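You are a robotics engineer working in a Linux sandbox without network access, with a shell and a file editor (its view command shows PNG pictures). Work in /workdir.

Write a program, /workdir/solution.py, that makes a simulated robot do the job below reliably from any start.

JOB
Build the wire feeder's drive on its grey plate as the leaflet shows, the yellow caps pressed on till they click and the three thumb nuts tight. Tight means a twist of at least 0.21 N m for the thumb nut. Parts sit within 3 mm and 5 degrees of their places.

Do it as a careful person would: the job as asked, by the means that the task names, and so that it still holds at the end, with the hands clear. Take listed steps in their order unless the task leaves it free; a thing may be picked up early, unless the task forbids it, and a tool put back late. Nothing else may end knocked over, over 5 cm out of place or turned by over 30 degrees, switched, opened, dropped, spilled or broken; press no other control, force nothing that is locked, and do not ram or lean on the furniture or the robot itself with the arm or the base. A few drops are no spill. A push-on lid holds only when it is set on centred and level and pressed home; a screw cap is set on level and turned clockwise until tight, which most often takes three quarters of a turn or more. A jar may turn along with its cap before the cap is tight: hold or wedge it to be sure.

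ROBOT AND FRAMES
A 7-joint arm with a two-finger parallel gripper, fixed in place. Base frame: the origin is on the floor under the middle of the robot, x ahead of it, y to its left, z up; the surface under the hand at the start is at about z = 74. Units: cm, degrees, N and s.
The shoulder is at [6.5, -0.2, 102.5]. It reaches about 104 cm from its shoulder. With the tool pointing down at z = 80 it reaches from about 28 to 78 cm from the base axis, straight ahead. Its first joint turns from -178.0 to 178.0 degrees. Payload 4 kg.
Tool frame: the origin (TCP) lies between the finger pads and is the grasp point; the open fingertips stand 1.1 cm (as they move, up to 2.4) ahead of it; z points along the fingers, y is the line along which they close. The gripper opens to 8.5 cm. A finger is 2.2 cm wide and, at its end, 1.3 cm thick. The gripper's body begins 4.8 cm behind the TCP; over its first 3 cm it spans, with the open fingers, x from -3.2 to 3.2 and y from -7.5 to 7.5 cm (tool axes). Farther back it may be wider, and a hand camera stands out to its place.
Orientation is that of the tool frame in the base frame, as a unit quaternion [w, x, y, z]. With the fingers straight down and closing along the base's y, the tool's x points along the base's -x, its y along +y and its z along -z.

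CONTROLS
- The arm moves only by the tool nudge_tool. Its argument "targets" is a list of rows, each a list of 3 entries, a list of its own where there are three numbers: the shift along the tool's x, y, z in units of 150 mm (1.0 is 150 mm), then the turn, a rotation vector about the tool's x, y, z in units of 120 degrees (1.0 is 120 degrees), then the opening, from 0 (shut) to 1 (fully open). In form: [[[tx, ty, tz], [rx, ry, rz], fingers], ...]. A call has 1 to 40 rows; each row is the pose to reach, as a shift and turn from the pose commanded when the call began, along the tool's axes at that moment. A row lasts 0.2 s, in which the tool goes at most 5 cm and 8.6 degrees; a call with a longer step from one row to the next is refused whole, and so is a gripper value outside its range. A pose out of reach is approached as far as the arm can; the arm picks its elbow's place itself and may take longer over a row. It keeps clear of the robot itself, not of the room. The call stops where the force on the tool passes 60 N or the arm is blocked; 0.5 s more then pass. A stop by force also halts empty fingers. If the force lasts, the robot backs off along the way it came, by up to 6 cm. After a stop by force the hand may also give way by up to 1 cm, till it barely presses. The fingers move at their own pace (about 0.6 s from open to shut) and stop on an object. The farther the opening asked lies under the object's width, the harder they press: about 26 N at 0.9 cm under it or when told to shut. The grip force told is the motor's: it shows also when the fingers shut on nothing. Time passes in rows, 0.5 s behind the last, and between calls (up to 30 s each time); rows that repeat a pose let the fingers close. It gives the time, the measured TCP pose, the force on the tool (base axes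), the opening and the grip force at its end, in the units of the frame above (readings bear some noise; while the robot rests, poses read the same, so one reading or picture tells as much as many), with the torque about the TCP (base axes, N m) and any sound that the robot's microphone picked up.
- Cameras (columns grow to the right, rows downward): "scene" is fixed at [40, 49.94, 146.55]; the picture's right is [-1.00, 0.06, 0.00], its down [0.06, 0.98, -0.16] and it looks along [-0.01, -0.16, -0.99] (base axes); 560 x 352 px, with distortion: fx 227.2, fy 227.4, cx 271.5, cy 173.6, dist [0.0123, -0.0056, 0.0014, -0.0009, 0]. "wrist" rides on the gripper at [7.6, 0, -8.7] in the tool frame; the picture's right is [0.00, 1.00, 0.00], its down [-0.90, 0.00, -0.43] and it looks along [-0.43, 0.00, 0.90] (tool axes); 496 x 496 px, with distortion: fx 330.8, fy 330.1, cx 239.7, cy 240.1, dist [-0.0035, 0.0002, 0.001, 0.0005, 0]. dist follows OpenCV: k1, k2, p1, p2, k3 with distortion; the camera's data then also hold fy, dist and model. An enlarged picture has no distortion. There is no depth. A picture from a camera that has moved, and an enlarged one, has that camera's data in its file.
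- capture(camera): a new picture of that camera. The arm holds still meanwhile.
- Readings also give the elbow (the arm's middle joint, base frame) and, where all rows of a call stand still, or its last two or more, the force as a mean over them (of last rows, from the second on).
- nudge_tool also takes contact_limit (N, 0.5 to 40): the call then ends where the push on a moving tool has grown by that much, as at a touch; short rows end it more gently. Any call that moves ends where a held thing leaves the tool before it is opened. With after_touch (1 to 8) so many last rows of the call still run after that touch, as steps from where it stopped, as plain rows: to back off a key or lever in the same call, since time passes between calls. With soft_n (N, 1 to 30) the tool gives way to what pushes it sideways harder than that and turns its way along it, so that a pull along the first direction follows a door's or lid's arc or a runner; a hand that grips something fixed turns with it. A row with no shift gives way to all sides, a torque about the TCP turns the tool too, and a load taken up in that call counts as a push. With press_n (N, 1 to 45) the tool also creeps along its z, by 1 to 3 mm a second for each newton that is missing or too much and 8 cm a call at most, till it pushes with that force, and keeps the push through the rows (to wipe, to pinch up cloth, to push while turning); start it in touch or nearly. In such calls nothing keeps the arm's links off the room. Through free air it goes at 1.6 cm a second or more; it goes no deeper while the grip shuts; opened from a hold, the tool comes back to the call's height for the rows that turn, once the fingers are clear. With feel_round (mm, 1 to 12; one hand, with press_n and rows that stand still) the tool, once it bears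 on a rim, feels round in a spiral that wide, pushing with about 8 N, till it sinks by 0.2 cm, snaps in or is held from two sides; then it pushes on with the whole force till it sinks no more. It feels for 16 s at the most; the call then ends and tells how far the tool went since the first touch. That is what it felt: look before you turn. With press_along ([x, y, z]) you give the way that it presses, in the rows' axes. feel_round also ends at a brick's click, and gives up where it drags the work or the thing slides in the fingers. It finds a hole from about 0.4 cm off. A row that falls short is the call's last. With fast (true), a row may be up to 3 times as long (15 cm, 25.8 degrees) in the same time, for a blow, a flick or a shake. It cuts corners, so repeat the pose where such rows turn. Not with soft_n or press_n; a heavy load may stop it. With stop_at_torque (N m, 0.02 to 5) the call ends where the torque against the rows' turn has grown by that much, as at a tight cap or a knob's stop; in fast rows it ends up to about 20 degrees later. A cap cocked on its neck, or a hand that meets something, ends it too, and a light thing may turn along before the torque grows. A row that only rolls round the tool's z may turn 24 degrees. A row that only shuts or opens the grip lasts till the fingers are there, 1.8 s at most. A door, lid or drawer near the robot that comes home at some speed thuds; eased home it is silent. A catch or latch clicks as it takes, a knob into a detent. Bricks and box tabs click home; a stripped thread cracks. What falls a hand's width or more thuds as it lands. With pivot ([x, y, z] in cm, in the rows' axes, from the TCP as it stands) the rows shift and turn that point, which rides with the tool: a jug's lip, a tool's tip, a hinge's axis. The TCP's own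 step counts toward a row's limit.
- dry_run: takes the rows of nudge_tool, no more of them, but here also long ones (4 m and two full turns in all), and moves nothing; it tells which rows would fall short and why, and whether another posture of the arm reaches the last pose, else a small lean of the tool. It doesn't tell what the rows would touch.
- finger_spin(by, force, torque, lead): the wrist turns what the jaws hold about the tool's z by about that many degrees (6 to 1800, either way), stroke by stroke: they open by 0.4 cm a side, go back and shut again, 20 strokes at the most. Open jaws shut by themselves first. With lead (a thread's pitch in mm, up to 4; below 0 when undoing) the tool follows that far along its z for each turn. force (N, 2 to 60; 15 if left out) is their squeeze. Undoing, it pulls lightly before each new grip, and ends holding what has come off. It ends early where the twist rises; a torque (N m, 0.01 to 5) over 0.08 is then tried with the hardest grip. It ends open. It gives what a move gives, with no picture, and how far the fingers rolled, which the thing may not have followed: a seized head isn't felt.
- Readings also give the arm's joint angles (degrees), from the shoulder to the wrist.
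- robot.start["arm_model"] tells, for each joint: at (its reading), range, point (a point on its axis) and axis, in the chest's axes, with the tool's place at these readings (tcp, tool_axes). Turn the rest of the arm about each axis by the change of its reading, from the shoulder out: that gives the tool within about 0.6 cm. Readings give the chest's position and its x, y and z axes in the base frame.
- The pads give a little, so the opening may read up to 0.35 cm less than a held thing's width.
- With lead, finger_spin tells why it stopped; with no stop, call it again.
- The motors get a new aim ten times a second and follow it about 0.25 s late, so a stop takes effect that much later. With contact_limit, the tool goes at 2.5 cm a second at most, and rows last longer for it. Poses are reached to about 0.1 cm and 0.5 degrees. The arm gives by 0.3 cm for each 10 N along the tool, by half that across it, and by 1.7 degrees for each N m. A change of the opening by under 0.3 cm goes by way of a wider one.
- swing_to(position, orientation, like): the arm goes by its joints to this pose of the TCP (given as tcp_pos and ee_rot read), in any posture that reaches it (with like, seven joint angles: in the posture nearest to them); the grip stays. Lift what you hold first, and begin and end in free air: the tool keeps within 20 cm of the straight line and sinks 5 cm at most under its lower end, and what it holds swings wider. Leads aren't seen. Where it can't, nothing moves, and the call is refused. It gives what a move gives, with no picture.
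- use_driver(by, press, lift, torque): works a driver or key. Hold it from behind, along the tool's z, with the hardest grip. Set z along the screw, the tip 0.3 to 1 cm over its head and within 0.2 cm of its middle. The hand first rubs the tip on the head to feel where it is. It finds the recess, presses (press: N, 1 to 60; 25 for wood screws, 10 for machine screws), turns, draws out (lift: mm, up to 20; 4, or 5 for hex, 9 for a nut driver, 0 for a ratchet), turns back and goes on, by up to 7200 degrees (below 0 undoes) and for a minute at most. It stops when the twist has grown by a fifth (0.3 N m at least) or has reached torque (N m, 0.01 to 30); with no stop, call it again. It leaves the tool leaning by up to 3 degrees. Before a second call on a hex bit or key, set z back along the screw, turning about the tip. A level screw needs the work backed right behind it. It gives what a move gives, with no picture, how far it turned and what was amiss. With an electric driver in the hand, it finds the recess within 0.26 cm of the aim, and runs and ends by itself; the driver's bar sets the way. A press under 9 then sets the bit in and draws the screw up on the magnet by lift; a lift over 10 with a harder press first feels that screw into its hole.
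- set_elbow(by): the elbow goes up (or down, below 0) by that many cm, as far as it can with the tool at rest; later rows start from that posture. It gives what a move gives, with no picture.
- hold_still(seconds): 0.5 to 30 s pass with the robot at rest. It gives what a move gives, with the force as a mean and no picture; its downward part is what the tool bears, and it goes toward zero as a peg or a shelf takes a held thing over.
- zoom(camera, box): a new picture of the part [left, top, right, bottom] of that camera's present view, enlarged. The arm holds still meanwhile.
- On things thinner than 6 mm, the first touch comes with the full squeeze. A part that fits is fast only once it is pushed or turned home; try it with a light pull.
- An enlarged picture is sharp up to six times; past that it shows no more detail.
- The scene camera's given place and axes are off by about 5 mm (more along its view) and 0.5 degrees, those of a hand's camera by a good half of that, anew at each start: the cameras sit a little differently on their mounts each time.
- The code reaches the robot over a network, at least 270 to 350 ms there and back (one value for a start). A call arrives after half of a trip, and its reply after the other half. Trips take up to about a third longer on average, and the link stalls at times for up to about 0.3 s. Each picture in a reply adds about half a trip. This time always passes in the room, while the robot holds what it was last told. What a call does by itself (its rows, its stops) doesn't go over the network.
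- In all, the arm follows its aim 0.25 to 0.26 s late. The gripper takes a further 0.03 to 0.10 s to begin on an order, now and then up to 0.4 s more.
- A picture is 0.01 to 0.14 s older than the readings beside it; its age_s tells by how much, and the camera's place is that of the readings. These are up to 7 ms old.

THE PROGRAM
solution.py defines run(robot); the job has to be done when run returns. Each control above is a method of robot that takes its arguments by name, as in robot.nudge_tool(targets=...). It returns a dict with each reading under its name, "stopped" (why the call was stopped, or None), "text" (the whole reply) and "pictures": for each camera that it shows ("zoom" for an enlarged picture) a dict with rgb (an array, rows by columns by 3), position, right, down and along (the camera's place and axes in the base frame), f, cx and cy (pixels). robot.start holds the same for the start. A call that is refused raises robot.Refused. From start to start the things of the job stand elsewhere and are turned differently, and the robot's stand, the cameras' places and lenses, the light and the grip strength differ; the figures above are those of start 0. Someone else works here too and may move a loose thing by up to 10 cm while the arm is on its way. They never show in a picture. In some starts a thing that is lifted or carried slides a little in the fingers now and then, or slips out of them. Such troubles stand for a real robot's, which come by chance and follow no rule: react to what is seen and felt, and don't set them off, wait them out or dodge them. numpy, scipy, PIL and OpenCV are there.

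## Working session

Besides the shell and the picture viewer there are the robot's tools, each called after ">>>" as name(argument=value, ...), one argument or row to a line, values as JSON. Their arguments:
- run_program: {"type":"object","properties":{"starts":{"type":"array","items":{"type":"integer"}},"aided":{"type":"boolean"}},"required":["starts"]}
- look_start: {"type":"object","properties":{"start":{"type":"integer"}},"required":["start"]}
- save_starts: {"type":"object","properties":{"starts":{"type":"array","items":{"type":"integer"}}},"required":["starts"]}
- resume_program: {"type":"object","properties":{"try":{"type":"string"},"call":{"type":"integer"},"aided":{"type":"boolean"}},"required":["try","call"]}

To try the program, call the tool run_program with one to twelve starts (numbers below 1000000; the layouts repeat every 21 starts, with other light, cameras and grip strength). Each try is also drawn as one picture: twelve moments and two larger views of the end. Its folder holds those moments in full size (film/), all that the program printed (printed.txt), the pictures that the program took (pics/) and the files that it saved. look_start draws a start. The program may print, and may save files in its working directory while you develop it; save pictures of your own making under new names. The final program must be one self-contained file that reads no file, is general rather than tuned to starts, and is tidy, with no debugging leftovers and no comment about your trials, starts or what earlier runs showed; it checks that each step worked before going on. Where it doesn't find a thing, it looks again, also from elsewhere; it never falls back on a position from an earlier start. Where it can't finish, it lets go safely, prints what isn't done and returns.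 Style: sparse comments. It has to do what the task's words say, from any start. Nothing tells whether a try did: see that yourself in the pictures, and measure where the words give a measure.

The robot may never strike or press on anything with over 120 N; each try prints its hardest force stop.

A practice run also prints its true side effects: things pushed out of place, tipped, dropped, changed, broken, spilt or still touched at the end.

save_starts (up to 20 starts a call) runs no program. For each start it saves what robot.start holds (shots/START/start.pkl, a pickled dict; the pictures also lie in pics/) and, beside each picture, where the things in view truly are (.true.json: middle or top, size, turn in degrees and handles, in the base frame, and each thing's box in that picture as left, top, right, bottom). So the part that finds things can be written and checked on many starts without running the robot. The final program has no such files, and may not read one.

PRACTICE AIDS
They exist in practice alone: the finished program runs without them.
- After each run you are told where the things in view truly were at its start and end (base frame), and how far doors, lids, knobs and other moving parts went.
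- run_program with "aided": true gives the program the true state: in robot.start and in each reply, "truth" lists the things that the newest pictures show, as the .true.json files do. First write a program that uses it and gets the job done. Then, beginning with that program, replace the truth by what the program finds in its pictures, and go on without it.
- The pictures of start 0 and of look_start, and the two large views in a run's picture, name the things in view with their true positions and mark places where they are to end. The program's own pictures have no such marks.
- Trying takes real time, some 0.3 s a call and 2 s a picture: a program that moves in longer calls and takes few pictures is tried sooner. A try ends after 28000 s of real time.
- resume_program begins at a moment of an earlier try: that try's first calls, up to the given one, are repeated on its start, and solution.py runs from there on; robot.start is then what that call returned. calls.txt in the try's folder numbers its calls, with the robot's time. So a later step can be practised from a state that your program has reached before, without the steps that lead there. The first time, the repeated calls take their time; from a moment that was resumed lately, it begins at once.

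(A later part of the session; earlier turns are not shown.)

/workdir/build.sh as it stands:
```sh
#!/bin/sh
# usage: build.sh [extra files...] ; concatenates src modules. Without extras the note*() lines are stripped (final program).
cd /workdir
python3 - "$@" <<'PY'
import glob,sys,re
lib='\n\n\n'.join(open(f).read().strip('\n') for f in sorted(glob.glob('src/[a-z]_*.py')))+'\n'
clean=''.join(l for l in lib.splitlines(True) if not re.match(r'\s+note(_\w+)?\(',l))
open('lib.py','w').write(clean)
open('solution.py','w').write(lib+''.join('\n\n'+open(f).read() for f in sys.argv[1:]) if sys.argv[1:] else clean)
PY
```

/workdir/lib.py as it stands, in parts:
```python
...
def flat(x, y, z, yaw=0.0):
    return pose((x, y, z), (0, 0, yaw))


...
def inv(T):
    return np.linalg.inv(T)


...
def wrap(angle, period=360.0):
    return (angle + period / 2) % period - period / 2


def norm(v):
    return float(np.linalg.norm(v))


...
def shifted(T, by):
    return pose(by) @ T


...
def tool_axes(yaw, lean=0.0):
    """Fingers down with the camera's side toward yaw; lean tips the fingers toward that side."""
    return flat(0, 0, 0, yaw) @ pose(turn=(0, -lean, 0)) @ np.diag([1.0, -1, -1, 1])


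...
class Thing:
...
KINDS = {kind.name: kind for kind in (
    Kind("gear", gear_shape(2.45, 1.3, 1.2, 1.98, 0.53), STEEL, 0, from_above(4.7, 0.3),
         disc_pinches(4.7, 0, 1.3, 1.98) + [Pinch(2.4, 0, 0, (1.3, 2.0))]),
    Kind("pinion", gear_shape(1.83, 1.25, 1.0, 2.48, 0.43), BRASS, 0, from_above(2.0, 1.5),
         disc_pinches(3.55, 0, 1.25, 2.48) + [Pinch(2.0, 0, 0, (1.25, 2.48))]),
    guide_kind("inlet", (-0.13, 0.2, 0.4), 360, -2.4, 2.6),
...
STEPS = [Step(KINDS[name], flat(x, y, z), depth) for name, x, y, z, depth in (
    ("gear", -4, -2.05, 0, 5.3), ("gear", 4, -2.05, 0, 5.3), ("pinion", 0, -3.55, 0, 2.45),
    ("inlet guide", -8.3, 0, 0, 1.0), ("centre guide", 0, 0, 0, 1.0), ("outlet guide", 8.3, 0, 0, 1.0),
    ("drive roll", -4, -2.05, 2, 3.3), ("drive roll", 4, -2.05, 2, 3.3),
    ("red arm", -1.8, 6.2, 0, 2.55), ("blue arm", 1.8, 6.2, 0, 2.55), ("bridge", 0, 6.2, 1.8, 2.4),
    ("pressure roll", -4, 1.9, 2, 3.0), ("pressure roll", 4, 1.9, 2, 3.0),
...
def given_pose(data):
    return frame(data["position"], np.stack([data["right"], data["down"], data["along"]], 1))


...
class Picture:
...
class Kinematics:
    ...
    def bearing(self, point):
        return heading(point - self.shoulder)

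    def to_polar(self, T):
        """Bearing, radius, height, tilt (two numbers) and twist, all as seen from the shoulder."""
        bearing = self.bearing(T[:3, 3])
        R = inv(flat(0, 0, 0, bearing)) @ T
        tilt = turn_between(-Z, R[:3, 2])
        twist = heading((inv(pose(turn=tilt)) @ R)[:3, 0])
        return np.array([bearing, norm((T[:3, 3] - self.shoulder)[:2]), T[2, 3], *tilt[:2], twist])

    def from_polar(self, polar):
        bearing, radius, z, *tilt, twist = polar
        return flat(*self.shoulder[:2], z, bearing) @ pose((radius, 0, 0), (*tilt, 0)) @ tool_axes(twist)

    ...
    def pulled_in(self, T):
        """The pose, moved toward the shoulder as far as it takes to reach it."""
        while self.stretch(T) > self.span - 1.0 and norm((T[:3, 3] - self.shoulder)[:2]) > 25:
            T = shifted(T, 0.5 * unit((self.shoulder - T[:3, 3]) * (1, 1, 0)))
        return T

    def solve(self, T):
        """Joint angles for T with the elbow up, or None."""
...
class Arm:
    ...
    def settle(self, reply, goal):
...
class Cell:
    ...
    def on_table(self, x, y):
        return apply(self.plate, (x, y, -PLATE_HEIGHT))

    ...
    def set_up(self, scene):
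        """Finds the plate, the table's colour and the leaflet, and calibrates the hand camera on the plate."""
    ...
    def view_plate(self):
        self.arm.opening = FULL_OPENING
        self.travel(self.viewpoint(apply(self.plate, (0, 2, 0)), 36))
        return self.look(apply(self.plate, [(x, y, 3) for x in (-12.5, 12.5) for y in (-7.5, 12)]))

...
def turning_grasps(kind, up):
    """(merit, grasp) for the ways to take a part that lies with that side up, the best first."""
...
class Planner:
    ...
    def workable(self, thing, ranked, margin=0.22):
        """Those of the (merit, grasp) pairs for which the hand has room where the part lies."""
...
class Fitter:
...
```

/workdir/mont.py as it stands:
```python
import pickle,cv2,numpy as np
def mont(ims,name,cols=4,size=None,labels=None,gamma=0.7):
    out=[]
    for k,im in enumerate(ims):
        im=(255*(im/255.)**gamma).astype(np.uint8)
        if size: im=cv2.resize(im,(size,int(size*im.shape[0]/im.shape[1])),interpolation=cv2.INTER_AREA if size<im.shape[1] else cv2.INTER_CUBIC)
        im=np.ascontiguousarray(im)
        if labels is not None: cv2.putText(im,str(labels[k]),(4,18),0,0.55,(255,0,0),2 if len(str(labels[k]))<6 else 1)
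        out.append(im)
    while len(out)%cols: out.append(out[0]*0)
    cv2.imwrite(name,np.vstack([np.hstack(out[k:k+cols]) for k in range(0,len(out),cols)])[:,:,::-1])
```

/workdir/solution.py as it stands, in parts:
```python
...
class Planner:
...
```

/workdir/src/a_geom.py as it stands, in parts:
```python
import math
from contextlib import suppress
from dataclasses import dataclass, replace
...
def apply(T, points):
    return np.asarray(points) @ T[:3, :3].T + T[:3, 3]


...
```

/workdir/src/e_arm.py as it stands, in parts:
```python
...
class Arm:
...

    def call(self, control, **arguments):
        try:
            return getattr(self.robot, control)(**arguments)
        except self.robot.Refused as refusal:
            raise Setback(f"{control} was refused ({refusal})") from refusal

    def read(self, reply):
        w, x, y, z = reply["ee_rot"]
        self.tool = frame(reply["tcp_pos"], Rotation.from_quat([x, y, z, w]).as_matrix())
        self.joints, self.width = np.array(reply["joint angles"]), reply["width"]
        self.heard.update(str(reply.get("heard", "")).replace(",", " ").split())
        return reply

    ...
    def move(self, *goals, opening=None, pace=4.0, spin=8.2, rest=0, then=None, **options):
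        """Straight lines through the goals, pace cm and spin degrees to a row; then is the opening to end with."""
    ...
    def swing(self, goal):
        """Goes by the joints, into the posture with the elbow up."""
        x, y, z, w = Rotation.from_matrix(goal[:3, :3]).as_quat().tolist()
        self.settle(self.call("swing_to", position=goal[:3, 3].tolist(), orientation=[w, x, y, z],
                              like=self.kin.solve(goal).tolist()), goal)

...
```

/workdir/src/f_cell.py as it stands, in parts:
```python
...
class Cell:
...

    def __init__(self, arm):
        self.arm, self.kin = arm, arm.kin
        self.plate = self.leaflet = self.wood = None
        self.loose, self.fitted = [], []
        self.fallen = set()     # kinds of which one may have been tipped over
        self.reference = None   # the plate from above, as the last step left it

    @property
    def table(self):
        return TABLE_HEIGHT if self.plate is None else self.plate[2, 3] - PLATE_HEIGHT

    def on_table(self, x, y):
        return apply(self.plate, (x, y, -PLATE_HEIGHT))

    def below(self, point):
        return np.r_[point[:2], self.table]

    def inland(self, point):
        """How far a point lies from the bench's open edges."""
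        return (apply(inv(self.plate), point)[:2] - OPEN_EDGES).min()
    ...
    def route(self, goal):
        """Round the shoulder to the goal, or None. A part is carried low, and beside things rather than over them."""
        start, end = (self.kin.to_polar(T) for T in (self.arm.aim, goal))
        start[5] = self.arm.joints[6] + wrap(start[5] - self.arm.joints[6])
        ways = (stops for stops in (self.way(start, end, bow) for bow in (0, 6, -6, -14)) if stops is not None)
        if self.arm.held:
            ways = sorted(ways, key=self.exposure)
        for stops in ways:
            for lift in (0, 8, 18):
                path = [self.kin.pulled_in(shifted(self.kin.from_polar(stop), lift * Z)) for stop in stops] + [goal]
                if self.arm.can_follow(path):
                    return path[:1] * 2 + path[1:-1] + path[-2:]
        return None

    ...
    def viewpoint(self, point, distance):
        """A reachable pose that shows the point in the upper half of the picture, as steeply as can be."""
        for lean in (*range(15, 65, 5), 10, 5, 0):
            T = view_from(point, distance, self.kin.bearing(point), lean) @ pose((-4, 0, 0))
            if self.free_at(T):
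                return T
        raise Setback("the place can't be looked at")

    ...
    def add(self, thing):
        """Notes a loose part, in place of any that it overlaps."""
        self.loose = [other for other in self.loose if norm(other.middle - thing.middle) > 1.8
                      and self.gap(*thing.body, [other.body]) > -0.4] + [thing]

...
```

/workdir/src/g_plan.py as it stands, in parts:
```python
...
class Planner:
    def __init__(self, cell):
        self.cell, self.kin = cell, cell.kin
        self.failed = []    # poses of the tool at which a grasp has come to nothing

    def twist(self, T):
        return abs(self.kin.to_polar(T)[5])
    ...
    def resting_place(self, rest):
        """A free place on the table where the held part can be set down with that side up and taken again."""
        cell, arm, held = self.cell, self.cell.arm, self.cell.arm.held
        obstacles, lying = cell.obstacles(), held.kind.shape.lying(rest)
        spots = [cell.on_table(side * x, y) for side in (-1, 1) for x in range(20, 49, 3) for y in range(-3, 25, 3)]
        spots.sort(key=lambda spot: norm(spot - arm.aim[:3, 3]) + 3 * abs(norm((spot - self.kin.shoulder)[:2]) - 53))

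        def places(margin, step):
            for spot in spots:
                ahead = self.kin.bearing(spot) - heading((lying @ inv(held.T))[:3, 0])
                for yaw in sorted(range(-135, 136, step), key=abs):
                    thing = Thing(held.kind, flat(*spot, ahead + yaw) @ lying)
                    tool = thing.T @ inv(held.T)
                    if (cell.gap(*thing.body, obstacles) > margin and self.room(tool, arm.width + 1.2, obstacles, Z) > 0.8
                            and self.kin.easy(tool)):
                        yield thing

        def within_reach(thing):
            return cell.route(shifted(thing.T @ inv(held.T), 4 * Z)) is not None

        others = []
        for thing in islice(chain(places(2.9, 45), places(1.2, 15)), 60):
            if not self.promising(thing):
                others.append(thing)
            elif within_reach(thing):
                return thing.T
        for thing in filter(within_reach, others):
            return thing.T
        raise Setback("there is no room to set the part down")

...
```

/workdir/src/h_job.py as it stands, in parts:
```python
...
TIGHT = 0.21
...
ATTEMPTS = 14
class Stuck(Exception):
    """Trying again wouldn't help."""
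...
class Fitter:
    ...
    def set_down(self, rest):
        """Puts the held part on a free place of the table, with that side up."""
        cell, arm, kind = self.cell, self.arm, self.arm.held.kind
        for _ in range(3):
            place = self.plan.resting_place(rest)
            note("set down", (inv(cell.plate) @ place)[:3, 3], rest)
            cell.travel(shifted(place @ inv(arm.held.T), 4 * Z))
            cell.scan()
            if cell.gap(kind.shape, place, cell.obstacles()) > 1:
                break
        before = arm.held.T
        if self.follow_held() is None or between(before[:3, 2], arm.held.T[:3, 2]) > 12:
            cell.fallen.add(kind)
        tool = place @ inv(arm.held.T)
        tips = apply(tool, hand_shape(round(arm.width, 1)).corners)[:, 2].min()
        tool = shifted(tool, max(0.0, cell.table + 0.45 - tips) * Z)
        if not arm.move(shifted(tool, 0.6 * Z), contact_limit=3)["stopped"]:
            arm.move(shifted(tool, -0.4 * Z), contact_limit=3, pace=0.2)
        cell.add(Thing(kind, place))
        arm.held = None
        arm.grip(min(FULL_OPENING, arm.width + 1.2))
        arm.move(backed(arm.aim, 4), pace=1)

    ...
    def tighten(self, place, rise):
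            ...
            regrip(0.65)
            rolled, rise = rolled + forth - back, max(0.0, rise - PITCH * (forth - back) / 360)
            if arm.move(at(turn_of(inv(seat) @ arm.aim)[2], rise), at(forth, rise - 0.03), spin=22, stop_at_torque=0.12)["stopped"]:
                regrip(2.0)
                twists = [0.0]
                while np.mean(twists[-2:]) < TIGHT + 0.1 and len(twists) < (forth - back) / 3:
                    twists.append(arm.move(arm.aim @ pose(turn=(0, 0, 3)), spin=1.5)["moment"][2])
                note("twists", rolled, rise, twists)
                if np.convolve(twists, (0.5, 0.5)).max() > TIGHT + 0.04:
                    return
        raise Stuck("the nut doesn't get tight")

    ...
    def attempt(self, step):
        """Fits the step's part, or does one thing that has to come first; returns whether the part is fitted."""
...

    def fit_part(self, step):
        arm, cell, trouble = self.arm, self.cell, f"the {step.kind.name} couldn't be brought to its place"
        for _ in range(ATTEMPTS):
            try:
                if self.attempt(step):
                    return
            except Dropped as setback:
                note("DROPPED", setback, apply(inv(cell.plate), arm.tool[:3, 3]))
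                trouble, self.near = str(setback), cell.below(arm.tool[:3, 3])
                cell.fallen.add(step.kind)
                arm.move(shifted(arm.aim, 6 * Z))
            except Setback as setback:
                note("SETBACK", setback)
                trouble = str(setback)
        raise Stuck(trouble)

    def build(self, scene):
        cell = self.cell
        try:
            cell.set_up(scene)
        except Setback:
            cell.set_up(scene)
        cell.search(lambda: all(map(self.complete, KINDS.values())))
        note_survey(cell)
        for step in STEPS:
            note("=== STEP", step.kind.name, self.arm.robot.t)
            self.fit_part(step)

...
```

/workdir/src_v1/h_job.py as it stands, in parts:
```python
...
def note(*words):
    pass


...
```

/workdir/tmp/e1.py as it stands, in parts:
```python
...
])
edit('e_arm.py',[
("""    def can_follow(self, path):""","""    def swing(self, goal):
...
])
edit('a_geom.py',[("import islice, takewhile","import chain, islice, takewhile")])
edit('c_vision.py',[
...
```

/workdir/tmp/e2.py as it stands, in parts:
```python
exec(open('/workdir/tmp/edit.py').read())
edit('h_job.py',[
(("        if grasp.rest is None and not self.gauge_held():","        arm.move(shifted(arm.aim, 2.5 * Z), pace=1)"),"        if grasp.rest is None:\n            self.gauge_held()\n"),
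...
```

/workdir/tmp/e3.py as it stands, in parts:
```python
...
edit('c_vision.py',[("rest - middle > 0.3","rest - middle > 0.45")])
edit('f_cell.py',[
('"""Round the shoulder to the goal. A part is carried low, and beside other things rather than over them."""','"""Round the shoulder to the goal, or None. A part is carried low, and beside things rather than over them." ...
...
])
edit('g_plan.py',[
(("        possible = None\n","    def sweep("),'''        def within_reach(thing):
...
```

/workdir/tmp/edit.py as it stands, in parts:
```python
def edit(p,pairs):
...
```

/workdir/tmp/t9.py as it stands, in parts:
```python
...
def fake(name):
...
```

```bash
cd /workdir && cat tmp/edit.py; cat tmp/stress.py; grep -v '^   ' runs/023_start38/debug.txt | grep -v -E '^(width|first|slant|off|short)' | tail -32 | cut -c1-170
```

```text
def edit(p,pairs):
    p='/workdir/src/'+p; s=open(p).read()
    for a,b in pairs:
        if isinstance(a,tuple):
            i=s.index(a[0]); j=s.index(a[1],i) if a[1] else len(s)
            s=s[:i]+b+s[j:]
        else:
            assert a in s,(p,a); s=s.replace(a,b)
    open(p,'w').write(s)
RATE = 0.25
_travel = Cell.travel
STATE = dict(rng=None, done=set())
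def travel(self, goal):
    arm = self.arm
    if STATE['rng'] is None: STATE['rng'] = np.random.default_rng(int(arm.lens['rgb'].sum()))
    rng, k = STATE['rng'], len(self.fitted)
    if arm.held and k not in STATE['done'] and norm((goal[:3, 3] - self.plate[:3, 3])[:2]) < 12:
        STATE['done'].add(k)
        if rng.random() < RATE:
            path = self.route(goal)
            n = int(rng.uniform(2 if rng.random() < 0.5 else max(2, len(path) - 6), len(path) - 1))
            arm.move(*path[:n], pace=2.5)
            held, arm.held = arm.held, None
            note('TESTDROP', held.kind.name, (inv(self.plate) @ arm.aim @ held.T)[:3, 3])
            arm.move(*path[n:n + 2], pace=2.5, opening=min(8.5, arm.width + 1.5), rest=3)
            raise Dropped('test drop')
    _travel(self, goal)
Cell.travel = travel
grasp pressure roll [ 67.055 -11.183  74.027] 0 None 3.55 5.2 [-10.416  62.481  77.25    0.      0.001  -4.584]
close look [ 0.147 -0.004  0.   ] [-0. -0. -0.] 0.96
placed [0.002 0.01  0.062] [ 0.155  0.129 -0.   ] 0.84
=== STEP cap 963.2
grasp cap [ 73.3   -16.07   74.027] 0 None 1.9 3.5 [-13.436  69.204  76.815   0.      0.     -1.564]
close look [ 0.054  0.065 -0.   ] [0. 0. 0.] 0.94
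placed [-0.006 -0.004  0.083] [-0.466 -0.585 -0.   ] 0.91
=== STEP cap 1014.4
grasp cap [ 61.311 -24.005  74.027] 0 None 1.9 3.5 [-23.466  60.308  76.815  -0.      0.     -6.534]
close look [ 0.034  0.009 -0.   ] [ 0.  0. -0.] 0.87
TESTDROP cap [6.403 4.602 7.499]
DROPPED test drop [ 4.029  1.809 10.252]
ON PLATE [7.367 4.484 0.922] 89.34899312232321
SETBACK the cap can't be grasped where it lies
SETBACK the cap can't be grasped where it lies
SETBACK the cap can't be grasped where it lies
SETBACK the cap can't be grasped where it lies
SETBACK the cap can't be grasped where it lies
SETBACK the cap can't be grasped where it lies
SETBACK the cap can't be grasped where it lies
SETBACK the cap can't be grasped where it lies
SETBACK the cap can't be grasped where it lies
SETBACK the cap can't be grasped where it lies
SETBACK the cap can't be grasped where it lies
SETBACK the cap can't be grasped where it lies
SETBACK the cap can't be grasped where it lies
ERROR Traceback (most recent call last):
  File "solution.py", line 1811, in run
  File "solution.py", line 1794, in build
  File "solution.py", line 1782, in fit_part
<run_path>.Stuck: the cap can't be grasped where it lies
```

```bash
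cd /workdir && cat tmp/t31.py; cat dev.py | head -80; nproc
```

```text
exec(open('/workdir/tmp/t29.py').read().split("if __name__=='__main__':\n  d,")[0])
rng=np.random.default_rng(int(sys.argv[2]))
if sys.argv[1]=='leaf':
  d,arm,c,pl=fake('020_start1'); c.loose=[Thing(KINDS[k],T) for k,T in d['loose']]
  th=[t for t in c.loose if t.kind.name=='inlet guide'][0]; g=pl.moving_grasp(th); print(g and (g.width,c.kin.to_polar(th.T@g.hold).round()))
  for name in ('020_start1','020_start3','020_start8'):
    d,arm,c,pl=fake(name); out=[]
    for k in range(40):
        kind=list(KINDS.values())[k%13]
        while True:
            side=rng.choice([-1,1]); p=(side*rng.uniform(26,31),rng.uniform(-4,12),0) if k%2 else (rng.uniform(-24,24),rng.uniform(-9,-5),0)
            th=Thing(kind,c.leaflet@flat(*p,rng.uniform(0,360))@kind.shape.lying(Z)); th.T[2,3]=c.table; r=norm((th.middle-c.kin.shoulder)[:2])
            if r<88 and c.gap(*th.body,c.fixtures())>2.9: break
        c.loose=[th]
        if not (pl.fitting_grasp(th) or pl.moving_grasp(th)): out.append((kind.name,np.round(p[:2]).tolist(),round(r)))
    print(name,len(out),out,flush=True)
else:
  d,arm,c,pl=fake('020_start8'); bad=0
  for k,step in list(enumerate(STEPS))*2:
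    kind=step.kind; c.fitted=[Thing(s.kind,c.plate@s.place) for s in STEPS[:k]]; t0=time.time()
    for tries in range(300):
        up=kind.shape.rests[0 if rng.random()<.5 else rng.integers(len(kind.shape.rests))]
        p=(rng.uniform(-11,11),rng.uniform(-6,10.5),0.02)
        th=Thing(kind,c.plate@flat(*p,rng.uniform(0,360))@kind.shape.lying(up))
        if c.gap(*th.body,c.fixtures())>0: break
    c.loose=[th]; g=pl.moving_grasp(th)
    if not g: bad+=1; print(kind.name,np.round(p[:2],1),round(th.tilt),round(time.time()-t0),flush=True)
  print('bad',bad,'of 40')
import sys; sys.path.insert(0,'/workdir')
import pickle, time
from lib import *
from mont import mont
np.set_printoptions(precision=3,suppress=True,linewidth=200)
def draw(p,shape,T,im=None,col=(0,255,0),scale=1):
    if im is None: im=cv2.resize(p.rgb,None,fx=scale,fy=scale,interpolation=cv2.INTER_CUBIC)
    pts,_=shape.edges(apply(inv(T),p.eye))
    for u,v in p.project(apply(T,pts)):
        if -50<=u<2000 and -50<=v<2000: cv2.circle(im,(int(((u+.5)*scale-.5)*16),int(((v+.5)*scale-.5)*16)),12,col,-1,cv2.LINE_AA,4)
    return im
def topic(l):
    p=Picture(l['data'],l['camera'].copy(),l['tool'],l['width']); p.data,p.read=l['data'],l['read']; return p
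def load9(s):
    d=pickle.load(open(f'/workdir/runs/009_start{s}/log.pkl','rb'))
    P0,E,bias=pickle.load(open('/workdir/tmp/cal.pkl','rb'))[s]
    pics=[]
    for l in d['log']:
        p=topic(l); c=given_pose(p.data); p.camera=frame(c[:3,3]-bias[:3],inv(pose(turn=bias[3:]))[:3,:3]@c[:3,:3]); p.tool=p.camera@inv(MOUNT); p.tag=l['tag']; p.truth=l['truth']; pics.append(p)
    P,E,m=fit_plate_and_mount([p for p in pics if p.tag!='part'],P0)
    for p in pics: p.camera=p.tool@MOUNT@E
    return P,pics
NAMES={'drive gear':'gear','brass pinion':'pinion','inlet guide':'inlet guide','centre guide':'centre guide','outlet guide':'outlet guide','grooved drive roll':'drive roll','pivot bridge':'bridge','pressure roll':'pressure roll','retaining cap':'cap','tension lever':'lever','thumb nut':'nut','pressure arm':'arm'}
def outline(im,mask,col=(0,255,0)):
    im=np.ascontiguousarray(im); cv2.drawContours(im,cv2.findContours(mask.astype(np.uint8),cv2.RETR_LIST,cv2.CHAIN_APPROX_NONE)[0],-1,col,1); return im
def frompic(l):
    rgb=cv2.imdecode(l['png'],cv2.IMREAD_UNCHANGED); K=l['K']
    p=Picture(dict(rgb=rgb,f=K[0,0],cx=K[0,2],cy=K[1,2]),l['camera'],l['tool'],l['opening']); p.l=l; return p
def loadrun(name):
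    d=pickle.load(open(f'/workdir/runs/{name}/log.pkl','rb')); return d,[frompic(l) for l in d['log']]
def show(name,ns,cols=4,size=330,out='tmp/a.png',overlay=True):
    d,pics=loadrun(name); ims=[];lab=[]
    for p in pics:
        n=p.l['n']
        if (ns[0]<=n<=ns[1]) if isinstance(ns,tuple) else n in ns:
            im=p.rgb
            if overlay and 'T' in p.l: im=draw(p,KINDS[p.l['kind']].shape,p.l['T'])
            ims.append(im); lab.append(str(n))
    mont(ims,out,cols=cols,size=size,labels=lab,gamma=0.8); return d,pics
2
```

```bash
cd /workdir && python3 - <<'E'
exec(open('tmp/edit.py').read())
edit('f_cell.py',[
("start[5] = self.arm.joints[6] + wrap(start[5] - self.arm.joints[6])",
 "roll = self.arm.joints[4] + self.arm.joints[6]\n        start[5] = roll + wrap(start[5] - roll)"),
("""    def travel(self, goal):
        path""",
'''    def right_wrist(self):
        """Turns the wrist back, high over the plate, if it has come out of a lean the wrong way round."""
        arm, middle = self.arm, self.plate[:3, 3]
        own, *_, twist = self.kin.to_polar(arm.aim)
        high = [self.kin.from_polar([bearing, 46, self.table + 36, 0, 0, twist]) for bearing in (own, self.kin.bearing(middle))]
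        arm.move(shifted(arm.aim, 8 * Z), *high)
        with suppress(Setback):
            arm.swing(self.viewpoint(middle, 44))

    def travel(self, goal):
        if self.arm.turned_over and self.plate is not None and not self.arm.held:
            self.right_wrist()
        path'''),
])
edit('e_arm.py',[
("""    def call(self, control""","""    @property
    def turned_over(self):
        return self.joints[5] < 0 and abs(self.joints[4]) > 100

    def call(self, control"""),
])
edit('g_plan.py',[
("""        self.failed = []    # poses of the tool at which a grasp has come to nothing
""","""        self.failed = []    # poses of the tool at which a grasp has come to nothing
        self.used = []      # where parts have been set down
"""),
("""        spots.sort(key=lambda spot: norm(spot - arm.aim[:3, 3]) + 3 * abs(norm((spot - self.kin.shoulder)[:2]) - 53))
""","""        spots.sort(key=lambda spot: norm(spot - arm.aim[:3, 3]) + 3 * abs(norm((spot - self.kin.shoulder)[:2]) - 53)
                   + 6 * sum(norm(spot - other) < 4 for other in self.used))
"""),
])
edit('h_job.py',[
("""        cell.add(Thing(kind, place))
        arm.held = None
""","""        cell.add(Thing(kind, place))
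        self.plan.used.append(cell.below(cell.loose[-1].middle))
        arm.held = None
"""),
])
E
./build.sh; cat tmp/t29.py | head -40; time python3 tmp/t31.py plate 1
```

```text
exec(open('/workdir/tmp/t9.py').read().split("if __name__")[0])
def chain(c,arm,pl,th):
    s=''
    for n in range(5):
        c.loose=[t for t in c.loose if t.kind is not th.kind]+[th]
        if pl.fitting_grasp(th): return s+'OK'
        g=pl.moving_grasp(th)
        if not g: return s+'NOGRASP'
        c.loose.remove(th); arm.held=Thing(th.kind,inv(g.hold)); arm.width=g.width; arm.aim=th.T@g.hold
        th=Thing(th.kind,pl.resting_place(g.rest)); arm.held=None
        if th.kind.reversible and th.tilt>179: th.T=shifted(th.T@pose(turn=(0,180,0)),0*Z); th.T[2,3]=c.table
        s+='%s>%d '%(g.width,round(th.tilt))
    return s+'LOOP'
if __name__=='__main__':
  d,arm,c,pl=fake('020_start3'); c.loose=[]; rng=np.random.default_rng(0)
  for nm in sys.argv[1:]:
    kind=KINDS[nm]; seen=[]
    c.fitted=[Thing(s.kind,c.plate@s.place) for s in takewhile(lambda s:s.kind is not kind,STEPS)]
    for up in kind.shape.rests[1:]:
        if not kind.period and any(abs(up[2]-z)<.1 for z in seen) or kind.reversible and up[2]<-.9: continue
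        seen.append(up[2]); out=[]
        for k in range(3):
            t0=time.time(); th=Thing(kind,flat(*c.on_table(rng.choice([-1,1])*rng.uniform(18,35),rng.uniform(-8,10)),rng.uniform(0,360))@kind.shape.lying(up)); c.loose=[]
            out.append(chain(c,arm,pl,th)+' %ds'%(time.time()-t0))
        print(nm,up.round(1),out,flush=True)
cap [ 2.6 -5.5] 89 15
bad 1 of 40
real	5m39.112s
user	5m36.100s
sys	0m1.968s
```

```bash
cd /workdir && cat > tmp/t40.py <<'E'
exec(open('/workdir/tmp/t9.py').read().split("if __name__")[0])
d,arm,c,pl=fake('023_start38')
kind,T=[(k,T) for k,T in d['loose'] if k=='cap'][0]
c.fitted=[Thing(s.kind,c.plate@s.place) for s in STEPS[:14]]
th=Thing(KINDS['cap'],T); c.loose=[th]; print((inv(c.plate)@T))
ranked=turning_grasps(th.kind,th.up); print(len(ranked))
for m in (0.22,0.05,-0.1,-0.3,-0.6):
    print(m,[(g.width,round(g.opening,1),c.kin.to_polar(th.T@g.hold)[2:].round(1).tolist()) for _,g in islice(pl.workable(th,ranked,m),3)])
E
time python3 tmp/t40.py
```

```text
[[ 0.819  0.552  0.158  7.367]
 [ 0.124  0.098 -0.987  4.484]
 [-0.56   0.828  0.012  0.922]
 [ 0.     0.     0.     1.   ]]
163
0.22 []
0.05 []
-0.1 []
-0.3 []
-0.6 [(1.9, 2.6, [84.0, 4.1, 0.4, 4.9]), (1.9, 2.6, [84.0, 4.9, -9.5, 4.6]), (1.9, 2.6, [84.1, 3.2, 10.4, 5.2])]
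real	0m29.380s
user	0m28.729s
sys	0m0.631s
```

```bash
cd /workdir && cat > tmp/unflip.py <<'E'
def _unflip(robot):
    f, scene = Fitter(robot), robot.start["pictures"]["scene"]
    cell, arm, kin = f.cell, f.arm, f.arm.kin
    cell.set_up(Picture(scene, given_pose(scene)))
    for (x, y), tilt, twist in (((40, 2), (0, 0), 70), ((-40, 8), (20, -20), -120), ((48, 14), (10, -35), 20), ((-22, -6), (-30, 0), 100), ((22, 15), (0, 0), -40)):
        spot = cell.on_table(x, y)
        b, r = kin.to_polar(flat(*spot) @ tool_axes(0))[:2]
        high = kin.pulled_in(kin.from_polar([b, min(r, 50), cell.table + 34, 0, 0, twist]))
        cell.travel(high)
        q = kin.solve(high); q[4] += 170 if q[4] < 0 else -170; q[5] *= -1; q[6] = wrap(q[6] + 180)
        X_, Y_, Z_, W_ = Rotation.from_matrix(high[:3, :3]).as_quat().tolist()
        try:
            arm.settle(arm.call("swing_to", position=high[:3, 3].tolist(), orientation=[W_, X_, Y_, Z_], like=q.tolist()), high)
        except Setback as e:
            print('no flip', str(e)[:100]); continue
        arm.move(kin.pulled_in(kin.from_polar([b, r, cell.table + 14, *tilt, twist])))
        before, t = arm.joints.round(), robot.t
        try: cell.view_plate()
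        except Setback as e: print(e)
        print(before, '->', arm.joints.round(), round(robot.t - t))
_run = _unflip
E
./build.sh tmp/dbg.py tmp/unflip.py
```

```text
(no output)
```

>>> run_program(
  starts=[3,8],
  aided=true,
)

```text
start 3: the program ran to its end; ended at 219 s after 61 calls; force stops 0; side effects: none; picture: runs/030_start3/film.png
truly, at the start (base frame, cm): brass pinion middle [45.3, 8.7, 75.3], turned -6.0 degrees; drive gear middle [33.6, 45.8, 75.0], turned -158.0 degrees; grooved drive roll middle [35.0, 27.1, 75.0], turned 135.0 degrees; drive gear middle [22.5, 34.0, 75.0], turned -142.0 degrees; grooved drive roll middle [37.0, 18.6, 75.0], turned -12.0 degrees; inlet guide middle [43.1, 42.1, 76.0], turned 34.0 degrees; centre guide middle [21.8, 49.6, 76.0], turned -158.0 degrees; outlet guide middle [38.8, 34.6, 76.0], turned -81.0 degrees; pressure arm middle [65.9, -2.9, 76.5], turned -124.0 degrees; pressure roll middle [82.2, 1.7, 75.0], turned 142.0 degrees; tension lever middle [75.4, 11.1, 75.1], turned 176.0 degrees; pressure arm middle [78.5, -7.2, 76.5], turned 109.0 degrees; pressure roll middle [51.0, -4.9, 75.0], turned -142.0 degrees; tension lever middle [61.9, 25.0, 75.1], turned 19.0 degrees; pivot bridge middle [92.7, -10.9, 74.5], turned 143.0 degrees; retaining cap middle [45.6, 1.9, 74.8], turned 130.0 degrees
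truly, at the end (base frame, cm): brass pinion middle [45.3, 8.7, 75.3], turned -6.0 degrees; drive gear middle [33.6, 45.8, 75.0], turned -158.0 degrees; grooved drive roll middle [35.0, 27.1, 75.0], turned 135.0 degrees; drive gear middle [22.5, 34.0, 75.0], turned -142.0 degrees; grooved drive roll middle [37.0, 18.6, 75.0], turned -12.0 degrees; inlet guide middle [43.1, 42.1, 76.0], turned 34.0 degrees; centre guide middle [21.8, 49.6, 76.0], turned -158.0 degrees; outlet guide middle [38.8, 34.6, 76.0], turned -81.0 degrees; pressure arm middle [65.9, -2.9, 76.5], turned -124.0 degrees; pressure roll middle [82.2, 1.7, 75.0], turned 142.0 degrees; tension lever middle [75.4, 11.1, 75.1], turned 176.0 degrees; pressure arm middle [78.5, -7.2, 76.5], turned 109.0 degrees; pressure roll middle [51.0, -4.9, 75.0], turned -142.0 degrees; tension lever middle [61.9, 25.0, 75.1], turned 19.0 degrees; pivot bridge middle [92.7, -10.9, 74.5], turned 143.0 degrees; retaining cap middle [45.6, 1.9, 74.8], turned 130.0 degrees
[ -15.   70.  -30.   20. -152.  -93. -115.] -> [13. 14. -4. 92.  1. 59. -1.] 15
[  16.   43.  -52.  104. -158.  -29.   51.] -> [14. 13. -2. 93.  1. 59. -1.] 20
no flip swing_to was refused (it found no way there; nothing moved)
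[102.  18.  65. 106. 176. -66. -75.] -> [17. 13.  2. 93. -1. 60.  1.] 15
[   2.   70.  -29.   19. -153.  -93.  135.] -> [14. 13. -3. 93.  1. 59. -1.] 15

start 8: the program ran to its end; ended at 193 s after 52 calls; force stops 0; side effects: none; picture: runs/030_start8/film.png
truly, at the start (base frame, cm): brass pinion middle [35.1, 38.8, 75.3], turned -176.0 degrees; drive gear middle [37.1, 24.5, 75.0], turned -133.0 degrees; grooved drive roll middle [58.5, 47.8, 75.0], turned -86.0 degrees; drive gear middle [44.1, 34.1, 75.0], turned 55.0 degrees; grooved drive roll middle [39.3, 46.1, 75.0], turned -125.0 degrees; inlet guide middle [34.0, 0.4, 76.0], turned -111.0 degrees; centre guide middle [57.0, 19.2, 76.0], turned 105.0 degrees; outlet guide middle [35.3, 13.7, 76.0], turned 46.0 degrees; pressure arm middle [43.9, -22.7, 76.5], turned 139.0 degrees; pressure roll middle [54.5, -19.9, 75.0], turned -118.0 degrees; tension lever middle [64.9, 2.5, 75.1], turned -163.0 degrees; pressure arm middle [43.7, -35.0, 76.5], turned 167.0 degrees; pressure roll middle [69.9, -31.3, 75.0], turned -127.0 degrees; tension lever middle [67.9, -42.9, 75.1], turned -63.0 degrees; pivot bridge middle [63.3, -9.9, 74.5], turned -33.0 degrees; retaining cap middle [55.3, -13.7, 74.8], turned 97.0 degrees
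truly, at the end (base frame, cm): brass pinion middle [35.1, 38.8, 75.3], turned -176.0 degrees; drive gear middle [37.1, 24.5, 75.0], turned -133.0 degrees; grooved drive roll middle [58.5, 47.8, 75.0], turned -86.0 degrees; drive gear middle [44.1, 34.1, 75.0], turned 55.0 degrees; grooved drive roll middle [39.3, 46.1, 75.0], turned -125.0 degrees; inlet guide middle [34.0, 0.4, 76.0], turned -111.0 degrees; centre guide middle [57.0, 19.2, 76.0], turned 105.0 degrees; outlet guide middle [35.3, 13.7, 76.0], turned 46.0 degrees; pressure arm middle [43.9, -22.7, 76.5], turned 139.0 degrees; pressure roll middle [54.5, -19.9, 75.0], turned -118.0 degrees; tension lever middle [64.9, 2.5, 75.1], turned -163.0 degrees; pressure arm middle [43.7, -35.0, 76.5], turned 167.0 degrees; pressure roll middle [69.9, -31.3, 75.0], turned -127.0 degrees; tension lever middle [67.9, -42.9, 75.1], turned -63.0 degrees; pivot bridge middle [63.3, -9.9, 74.5], turned -33.0 degrees; retaining cap middle [55.3, -13.7, 74.8], turned 97.0 degrees
no flip swing_to was refused (it found no way there; nothing moved)
[ 32.  43.   4.  82. 142. -45.  96.] -> [  4.   2.   3. 105.  -0.  57.   1.] 21
[ -41.   44.    9.   84.  131.  -24. -115.] -> [  4.   2.   2. 105.  -0.  57.   1.] 21
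no flip swing_to was refused (it found no way there; nothing moved)
[-12.  47.  17.  68. 167. -67. 148.] -> [ 18.   2.  17. 106.  -1.  58.   1.] 23
```

```bash
cd /workdir
./build.sh && cat > tmp/lint.py <<'E'
import ast,collections,re
src=open('/workdir/solution.py').read(); t=ast.parse(src)
words=collections.Counter(re.findall(r'[A-Za-z_]\w*',src))
for n in ast.walk(t):
    if isinstance(n,(ast.FunctionDef,ast.ClassDef)) and words[n.name]<2 and n.name!='run': print('unused def',n.name)
    if isinstance(n,(ast.Import,ast.ImportFrom)):
        for a in n.names:
            if words[a.asname or a.name]<2: print('unused import',a.name)
    if isinstance(n,ast.FunctionDef):
        st={x.id for x in ast.walk(n) if isinstance(x,ast.Name) and isinstance(x.ctx,ast.Store)}|{a.arg for a in n.args.args}
        ld={x.id for x in ast.walk(n) if isinstance(x,ast.Name) and isinstance(x.ctx,ast.Load)}
        if st-ld-{'_','self'}: print('unused in',n.name,st-ld-{'_','self'})
    if isinstance(n,ast.Attribute) and isinstance(n.ctx,ast.Store) and words[n.attr]<2: print('attr',n.attr)
for n in t.body:
    if isinstance(n,ast.Assign):
        for x in ast.walk(n):
            if isinstance(x,ast.Name) and isinstance(x.ctx,ast.Store) and words[x.id]<2: print('unused const',x.id)
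print(len(src.splitlines()),'lines; longest',max(map(len,src.splitlines())))
E
python3 tmp/lint.py; grep -n -i -E "note|debug|truth|open\(|pickle|start [0-9]|trial|runs/" solution.py; grep -n "#" solution.py
```

```text
1865 lines; longest 133
1281:        """Notes a loose part, in place of any that it overlaps."""
15:# ---------------------------------------------------------------- poses (4 x 4, cm and degrees)
90:# ---------------------------------------------------------------- shapes
251:# ---------------------------------------------------------------- the kit
380:    hold: np.ndarray            # the tool's pose on the part
382:    rest: np.ndarray = None     # the side up with which the part is then set down; None if it is fitted
389:    tone: tuple     # log red/green, log blue/green and log green, less those of the table
390:    period: float   # the turn after which it looks the same again; 0 if it is round
391:    grasps: list    # those to fit it with
392:    pinches: list   # those to fetch it or turn it over with
394:    best_up: tuple = (0, 0, 1)  # the nearer to this its upper side, the sooner it can be stood upright
449:    place: np.ndarray   # in the plate's frame
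450:    depth: float        # how far it goes down its pin or pocket
476:OPEN_EDGES, WALLS = (-63.0, -16.5), (62.5, 56.0)    # the bench's bounds in x and y of the plate's frame
515:# ---------------------------------------------------------------- pictures
531:        self.others = []    # (shape, pose) of what may hide a part, besides the hand
889:# ---------------------------------------------------------------- kinematics
965:# ---------------------------------------------------------------- the arm
992:        self.held = None    # its pose is in the tool frame
1100:# ---------------------------------------------------------------- what is where
1109:        self.fallen = set()     # kinds of which one may have been tipped over
1110:        self.reference = None   # the plate from above, as the last step left it
1357:# ---------------------------------------------------------------- grasps
1420:        self.failed = []    # poses of the tool at which a grasp has come to nothing
1421:        self.used = []      # where parts have been set down
1556:# ---------------------------------------------------------------- the job
1578:        self.near = None        # where the part in hand or sought was last
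1579:        self.slant = np.eye(4)  # what a free fit of the held part gets wrong
```

```bash
cd /workdir && python3 - <<'E'
exec(open('tmp/edit.py').read())
edit('a_geom.py',[("import math\nfrom contextlib",
'''"""Builds the wire feeder's drive.

Parts are found by fitting edge models to the hand camera's pictures. Each one is gauged in the fingers, lowered onto its
pin or into its pocket under a contact limit, and checked in two pictures before the next is fetched.
"""
import math
from contextlib''')])
edit('h_job.py',[
("""                if np.convolve(twists, (0.5, 0.5)).max() > TIGHT + 0.04:
                    return
""","""                twist = np.convolve(twists, (0.5, 0.5)).max()
                if twist > TIGHT + 0.04:
                    print(f"A thumb nut is tight at {twist:.2f} N m.")
                    return
"""),
("""                trouble = str(setback)
        raise Stuck(trouble)
""","""                trouble = str(setback)
            else:
                continue
            print(f"Setback: {trouble}.")
        raise Stuck(trouble)
"""),
])
E
python3 - <<'E'
import re
p='/workdir/src/h_job.py'; s=open(p).read()
i=s.index("    def fit_part"); j=s.index("    def build")
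s=s[:i]+'''    def fit_part(self, step):
        arm, cell, trouble = self.arm, self.cell, f"the {step.kind.name} couldn't be brought to its place"
        for _ in range(ATTEMPTS):
            try:
                if self.attempt(step):
                    return
            except Setback as setback:
                note("DROPPED" if isinstance(setback, Dropped) else "SETBACK", setback, apply(inv(cell.plate), arm.tool[:3, 3]))
                trouble = str(setback)
                print(f"Setback: {trouble}.")
                if isinstance(setback, Dropped):
                    self.near = cell.below(arm.tool[:3, 3])
                    cell.fallen.add(step.kind)
                    arm.move(shifted(arm.aim, 6 * Z))
        raise Stuck(trouble)

'''+s[j:]
open(p,'w').write(s)
E
./build.sh && python3 tmp/lint.py && cp -r src tmp/src_v5 && tail -62 solution.py
```

```text
1873 lines; longest 133
        self.pick(thing, grasp)
        if grasp.rest is not None:
            self.set_down(grasp.rest)
            return False
        arm.heard.clear()
        place, rise = self.insert(step)
        if kind.name == "cap":
            self.press_home()
        if kind.name == "nut":
            self.tighten(place, rise)
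        self.let_go()
        if self.confirm(kind, place):
            return True
        raise (Stuck if kind.name in FASTENERS else Dropped)(f"the {kind.name} isn't seen in its place")

    def fit_part(self, step):
        arm, cell, trouble = self.arm, self.cell, f"the {step.kind.name} couldn't be brought to its place"
        for _ in range(ATTEMPTS):
            try:
                if self.attempt(step):
                    return
            except Setback as setback:
                trouble = str(setback)
                print(f"Setback: {trouble}.")
                if isinstance(setback, Dropped):
                    self.near = cell.below(arm.tool[:3, 3])
                    cell.fallen.add(step.kind)
                    arm.move(shifted(arm.aim, 6 * Z))
        raise Stuck(trouble)

    def build(self, scene):
        cell = self.cell
        try:
            cell.set_up(scene)
        except Setback:
            cell.set_up(scene)
        cell.search(lambda: all(map(self.complete, KINDS.values())))
        for step in STEPS:
            self.fit_part(step)

    def give_up(self):
        """Sets down what the hand holds and draws it clear."""
        arm = self.arm
        try:
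            if arm.held:
                self.put_aside()
        except Setback:
            if arm.held:
                arm.move(shifted(arm.aim, -25 * Z), contact_limit=3)
        self.let_go()


def run(robot):
    fitter, scene = Fitter(robot), robot.start["pictures"]["scene"]
    try:
        fitter.build(Picture(scene, given_pose(scene)))
        print("The drive is built: all parts are seated, both caps have clicked and the three nuts are tight.")
    except Exception as trouble:
        left = ", ".join(step.kind.name for step in STEPS[len(fitter.cell.fitted):])
        print(f"Stopped: {trouble}. Not fitted: {left}.")
        with suppress(Setback):
            fitter.give_up()
```

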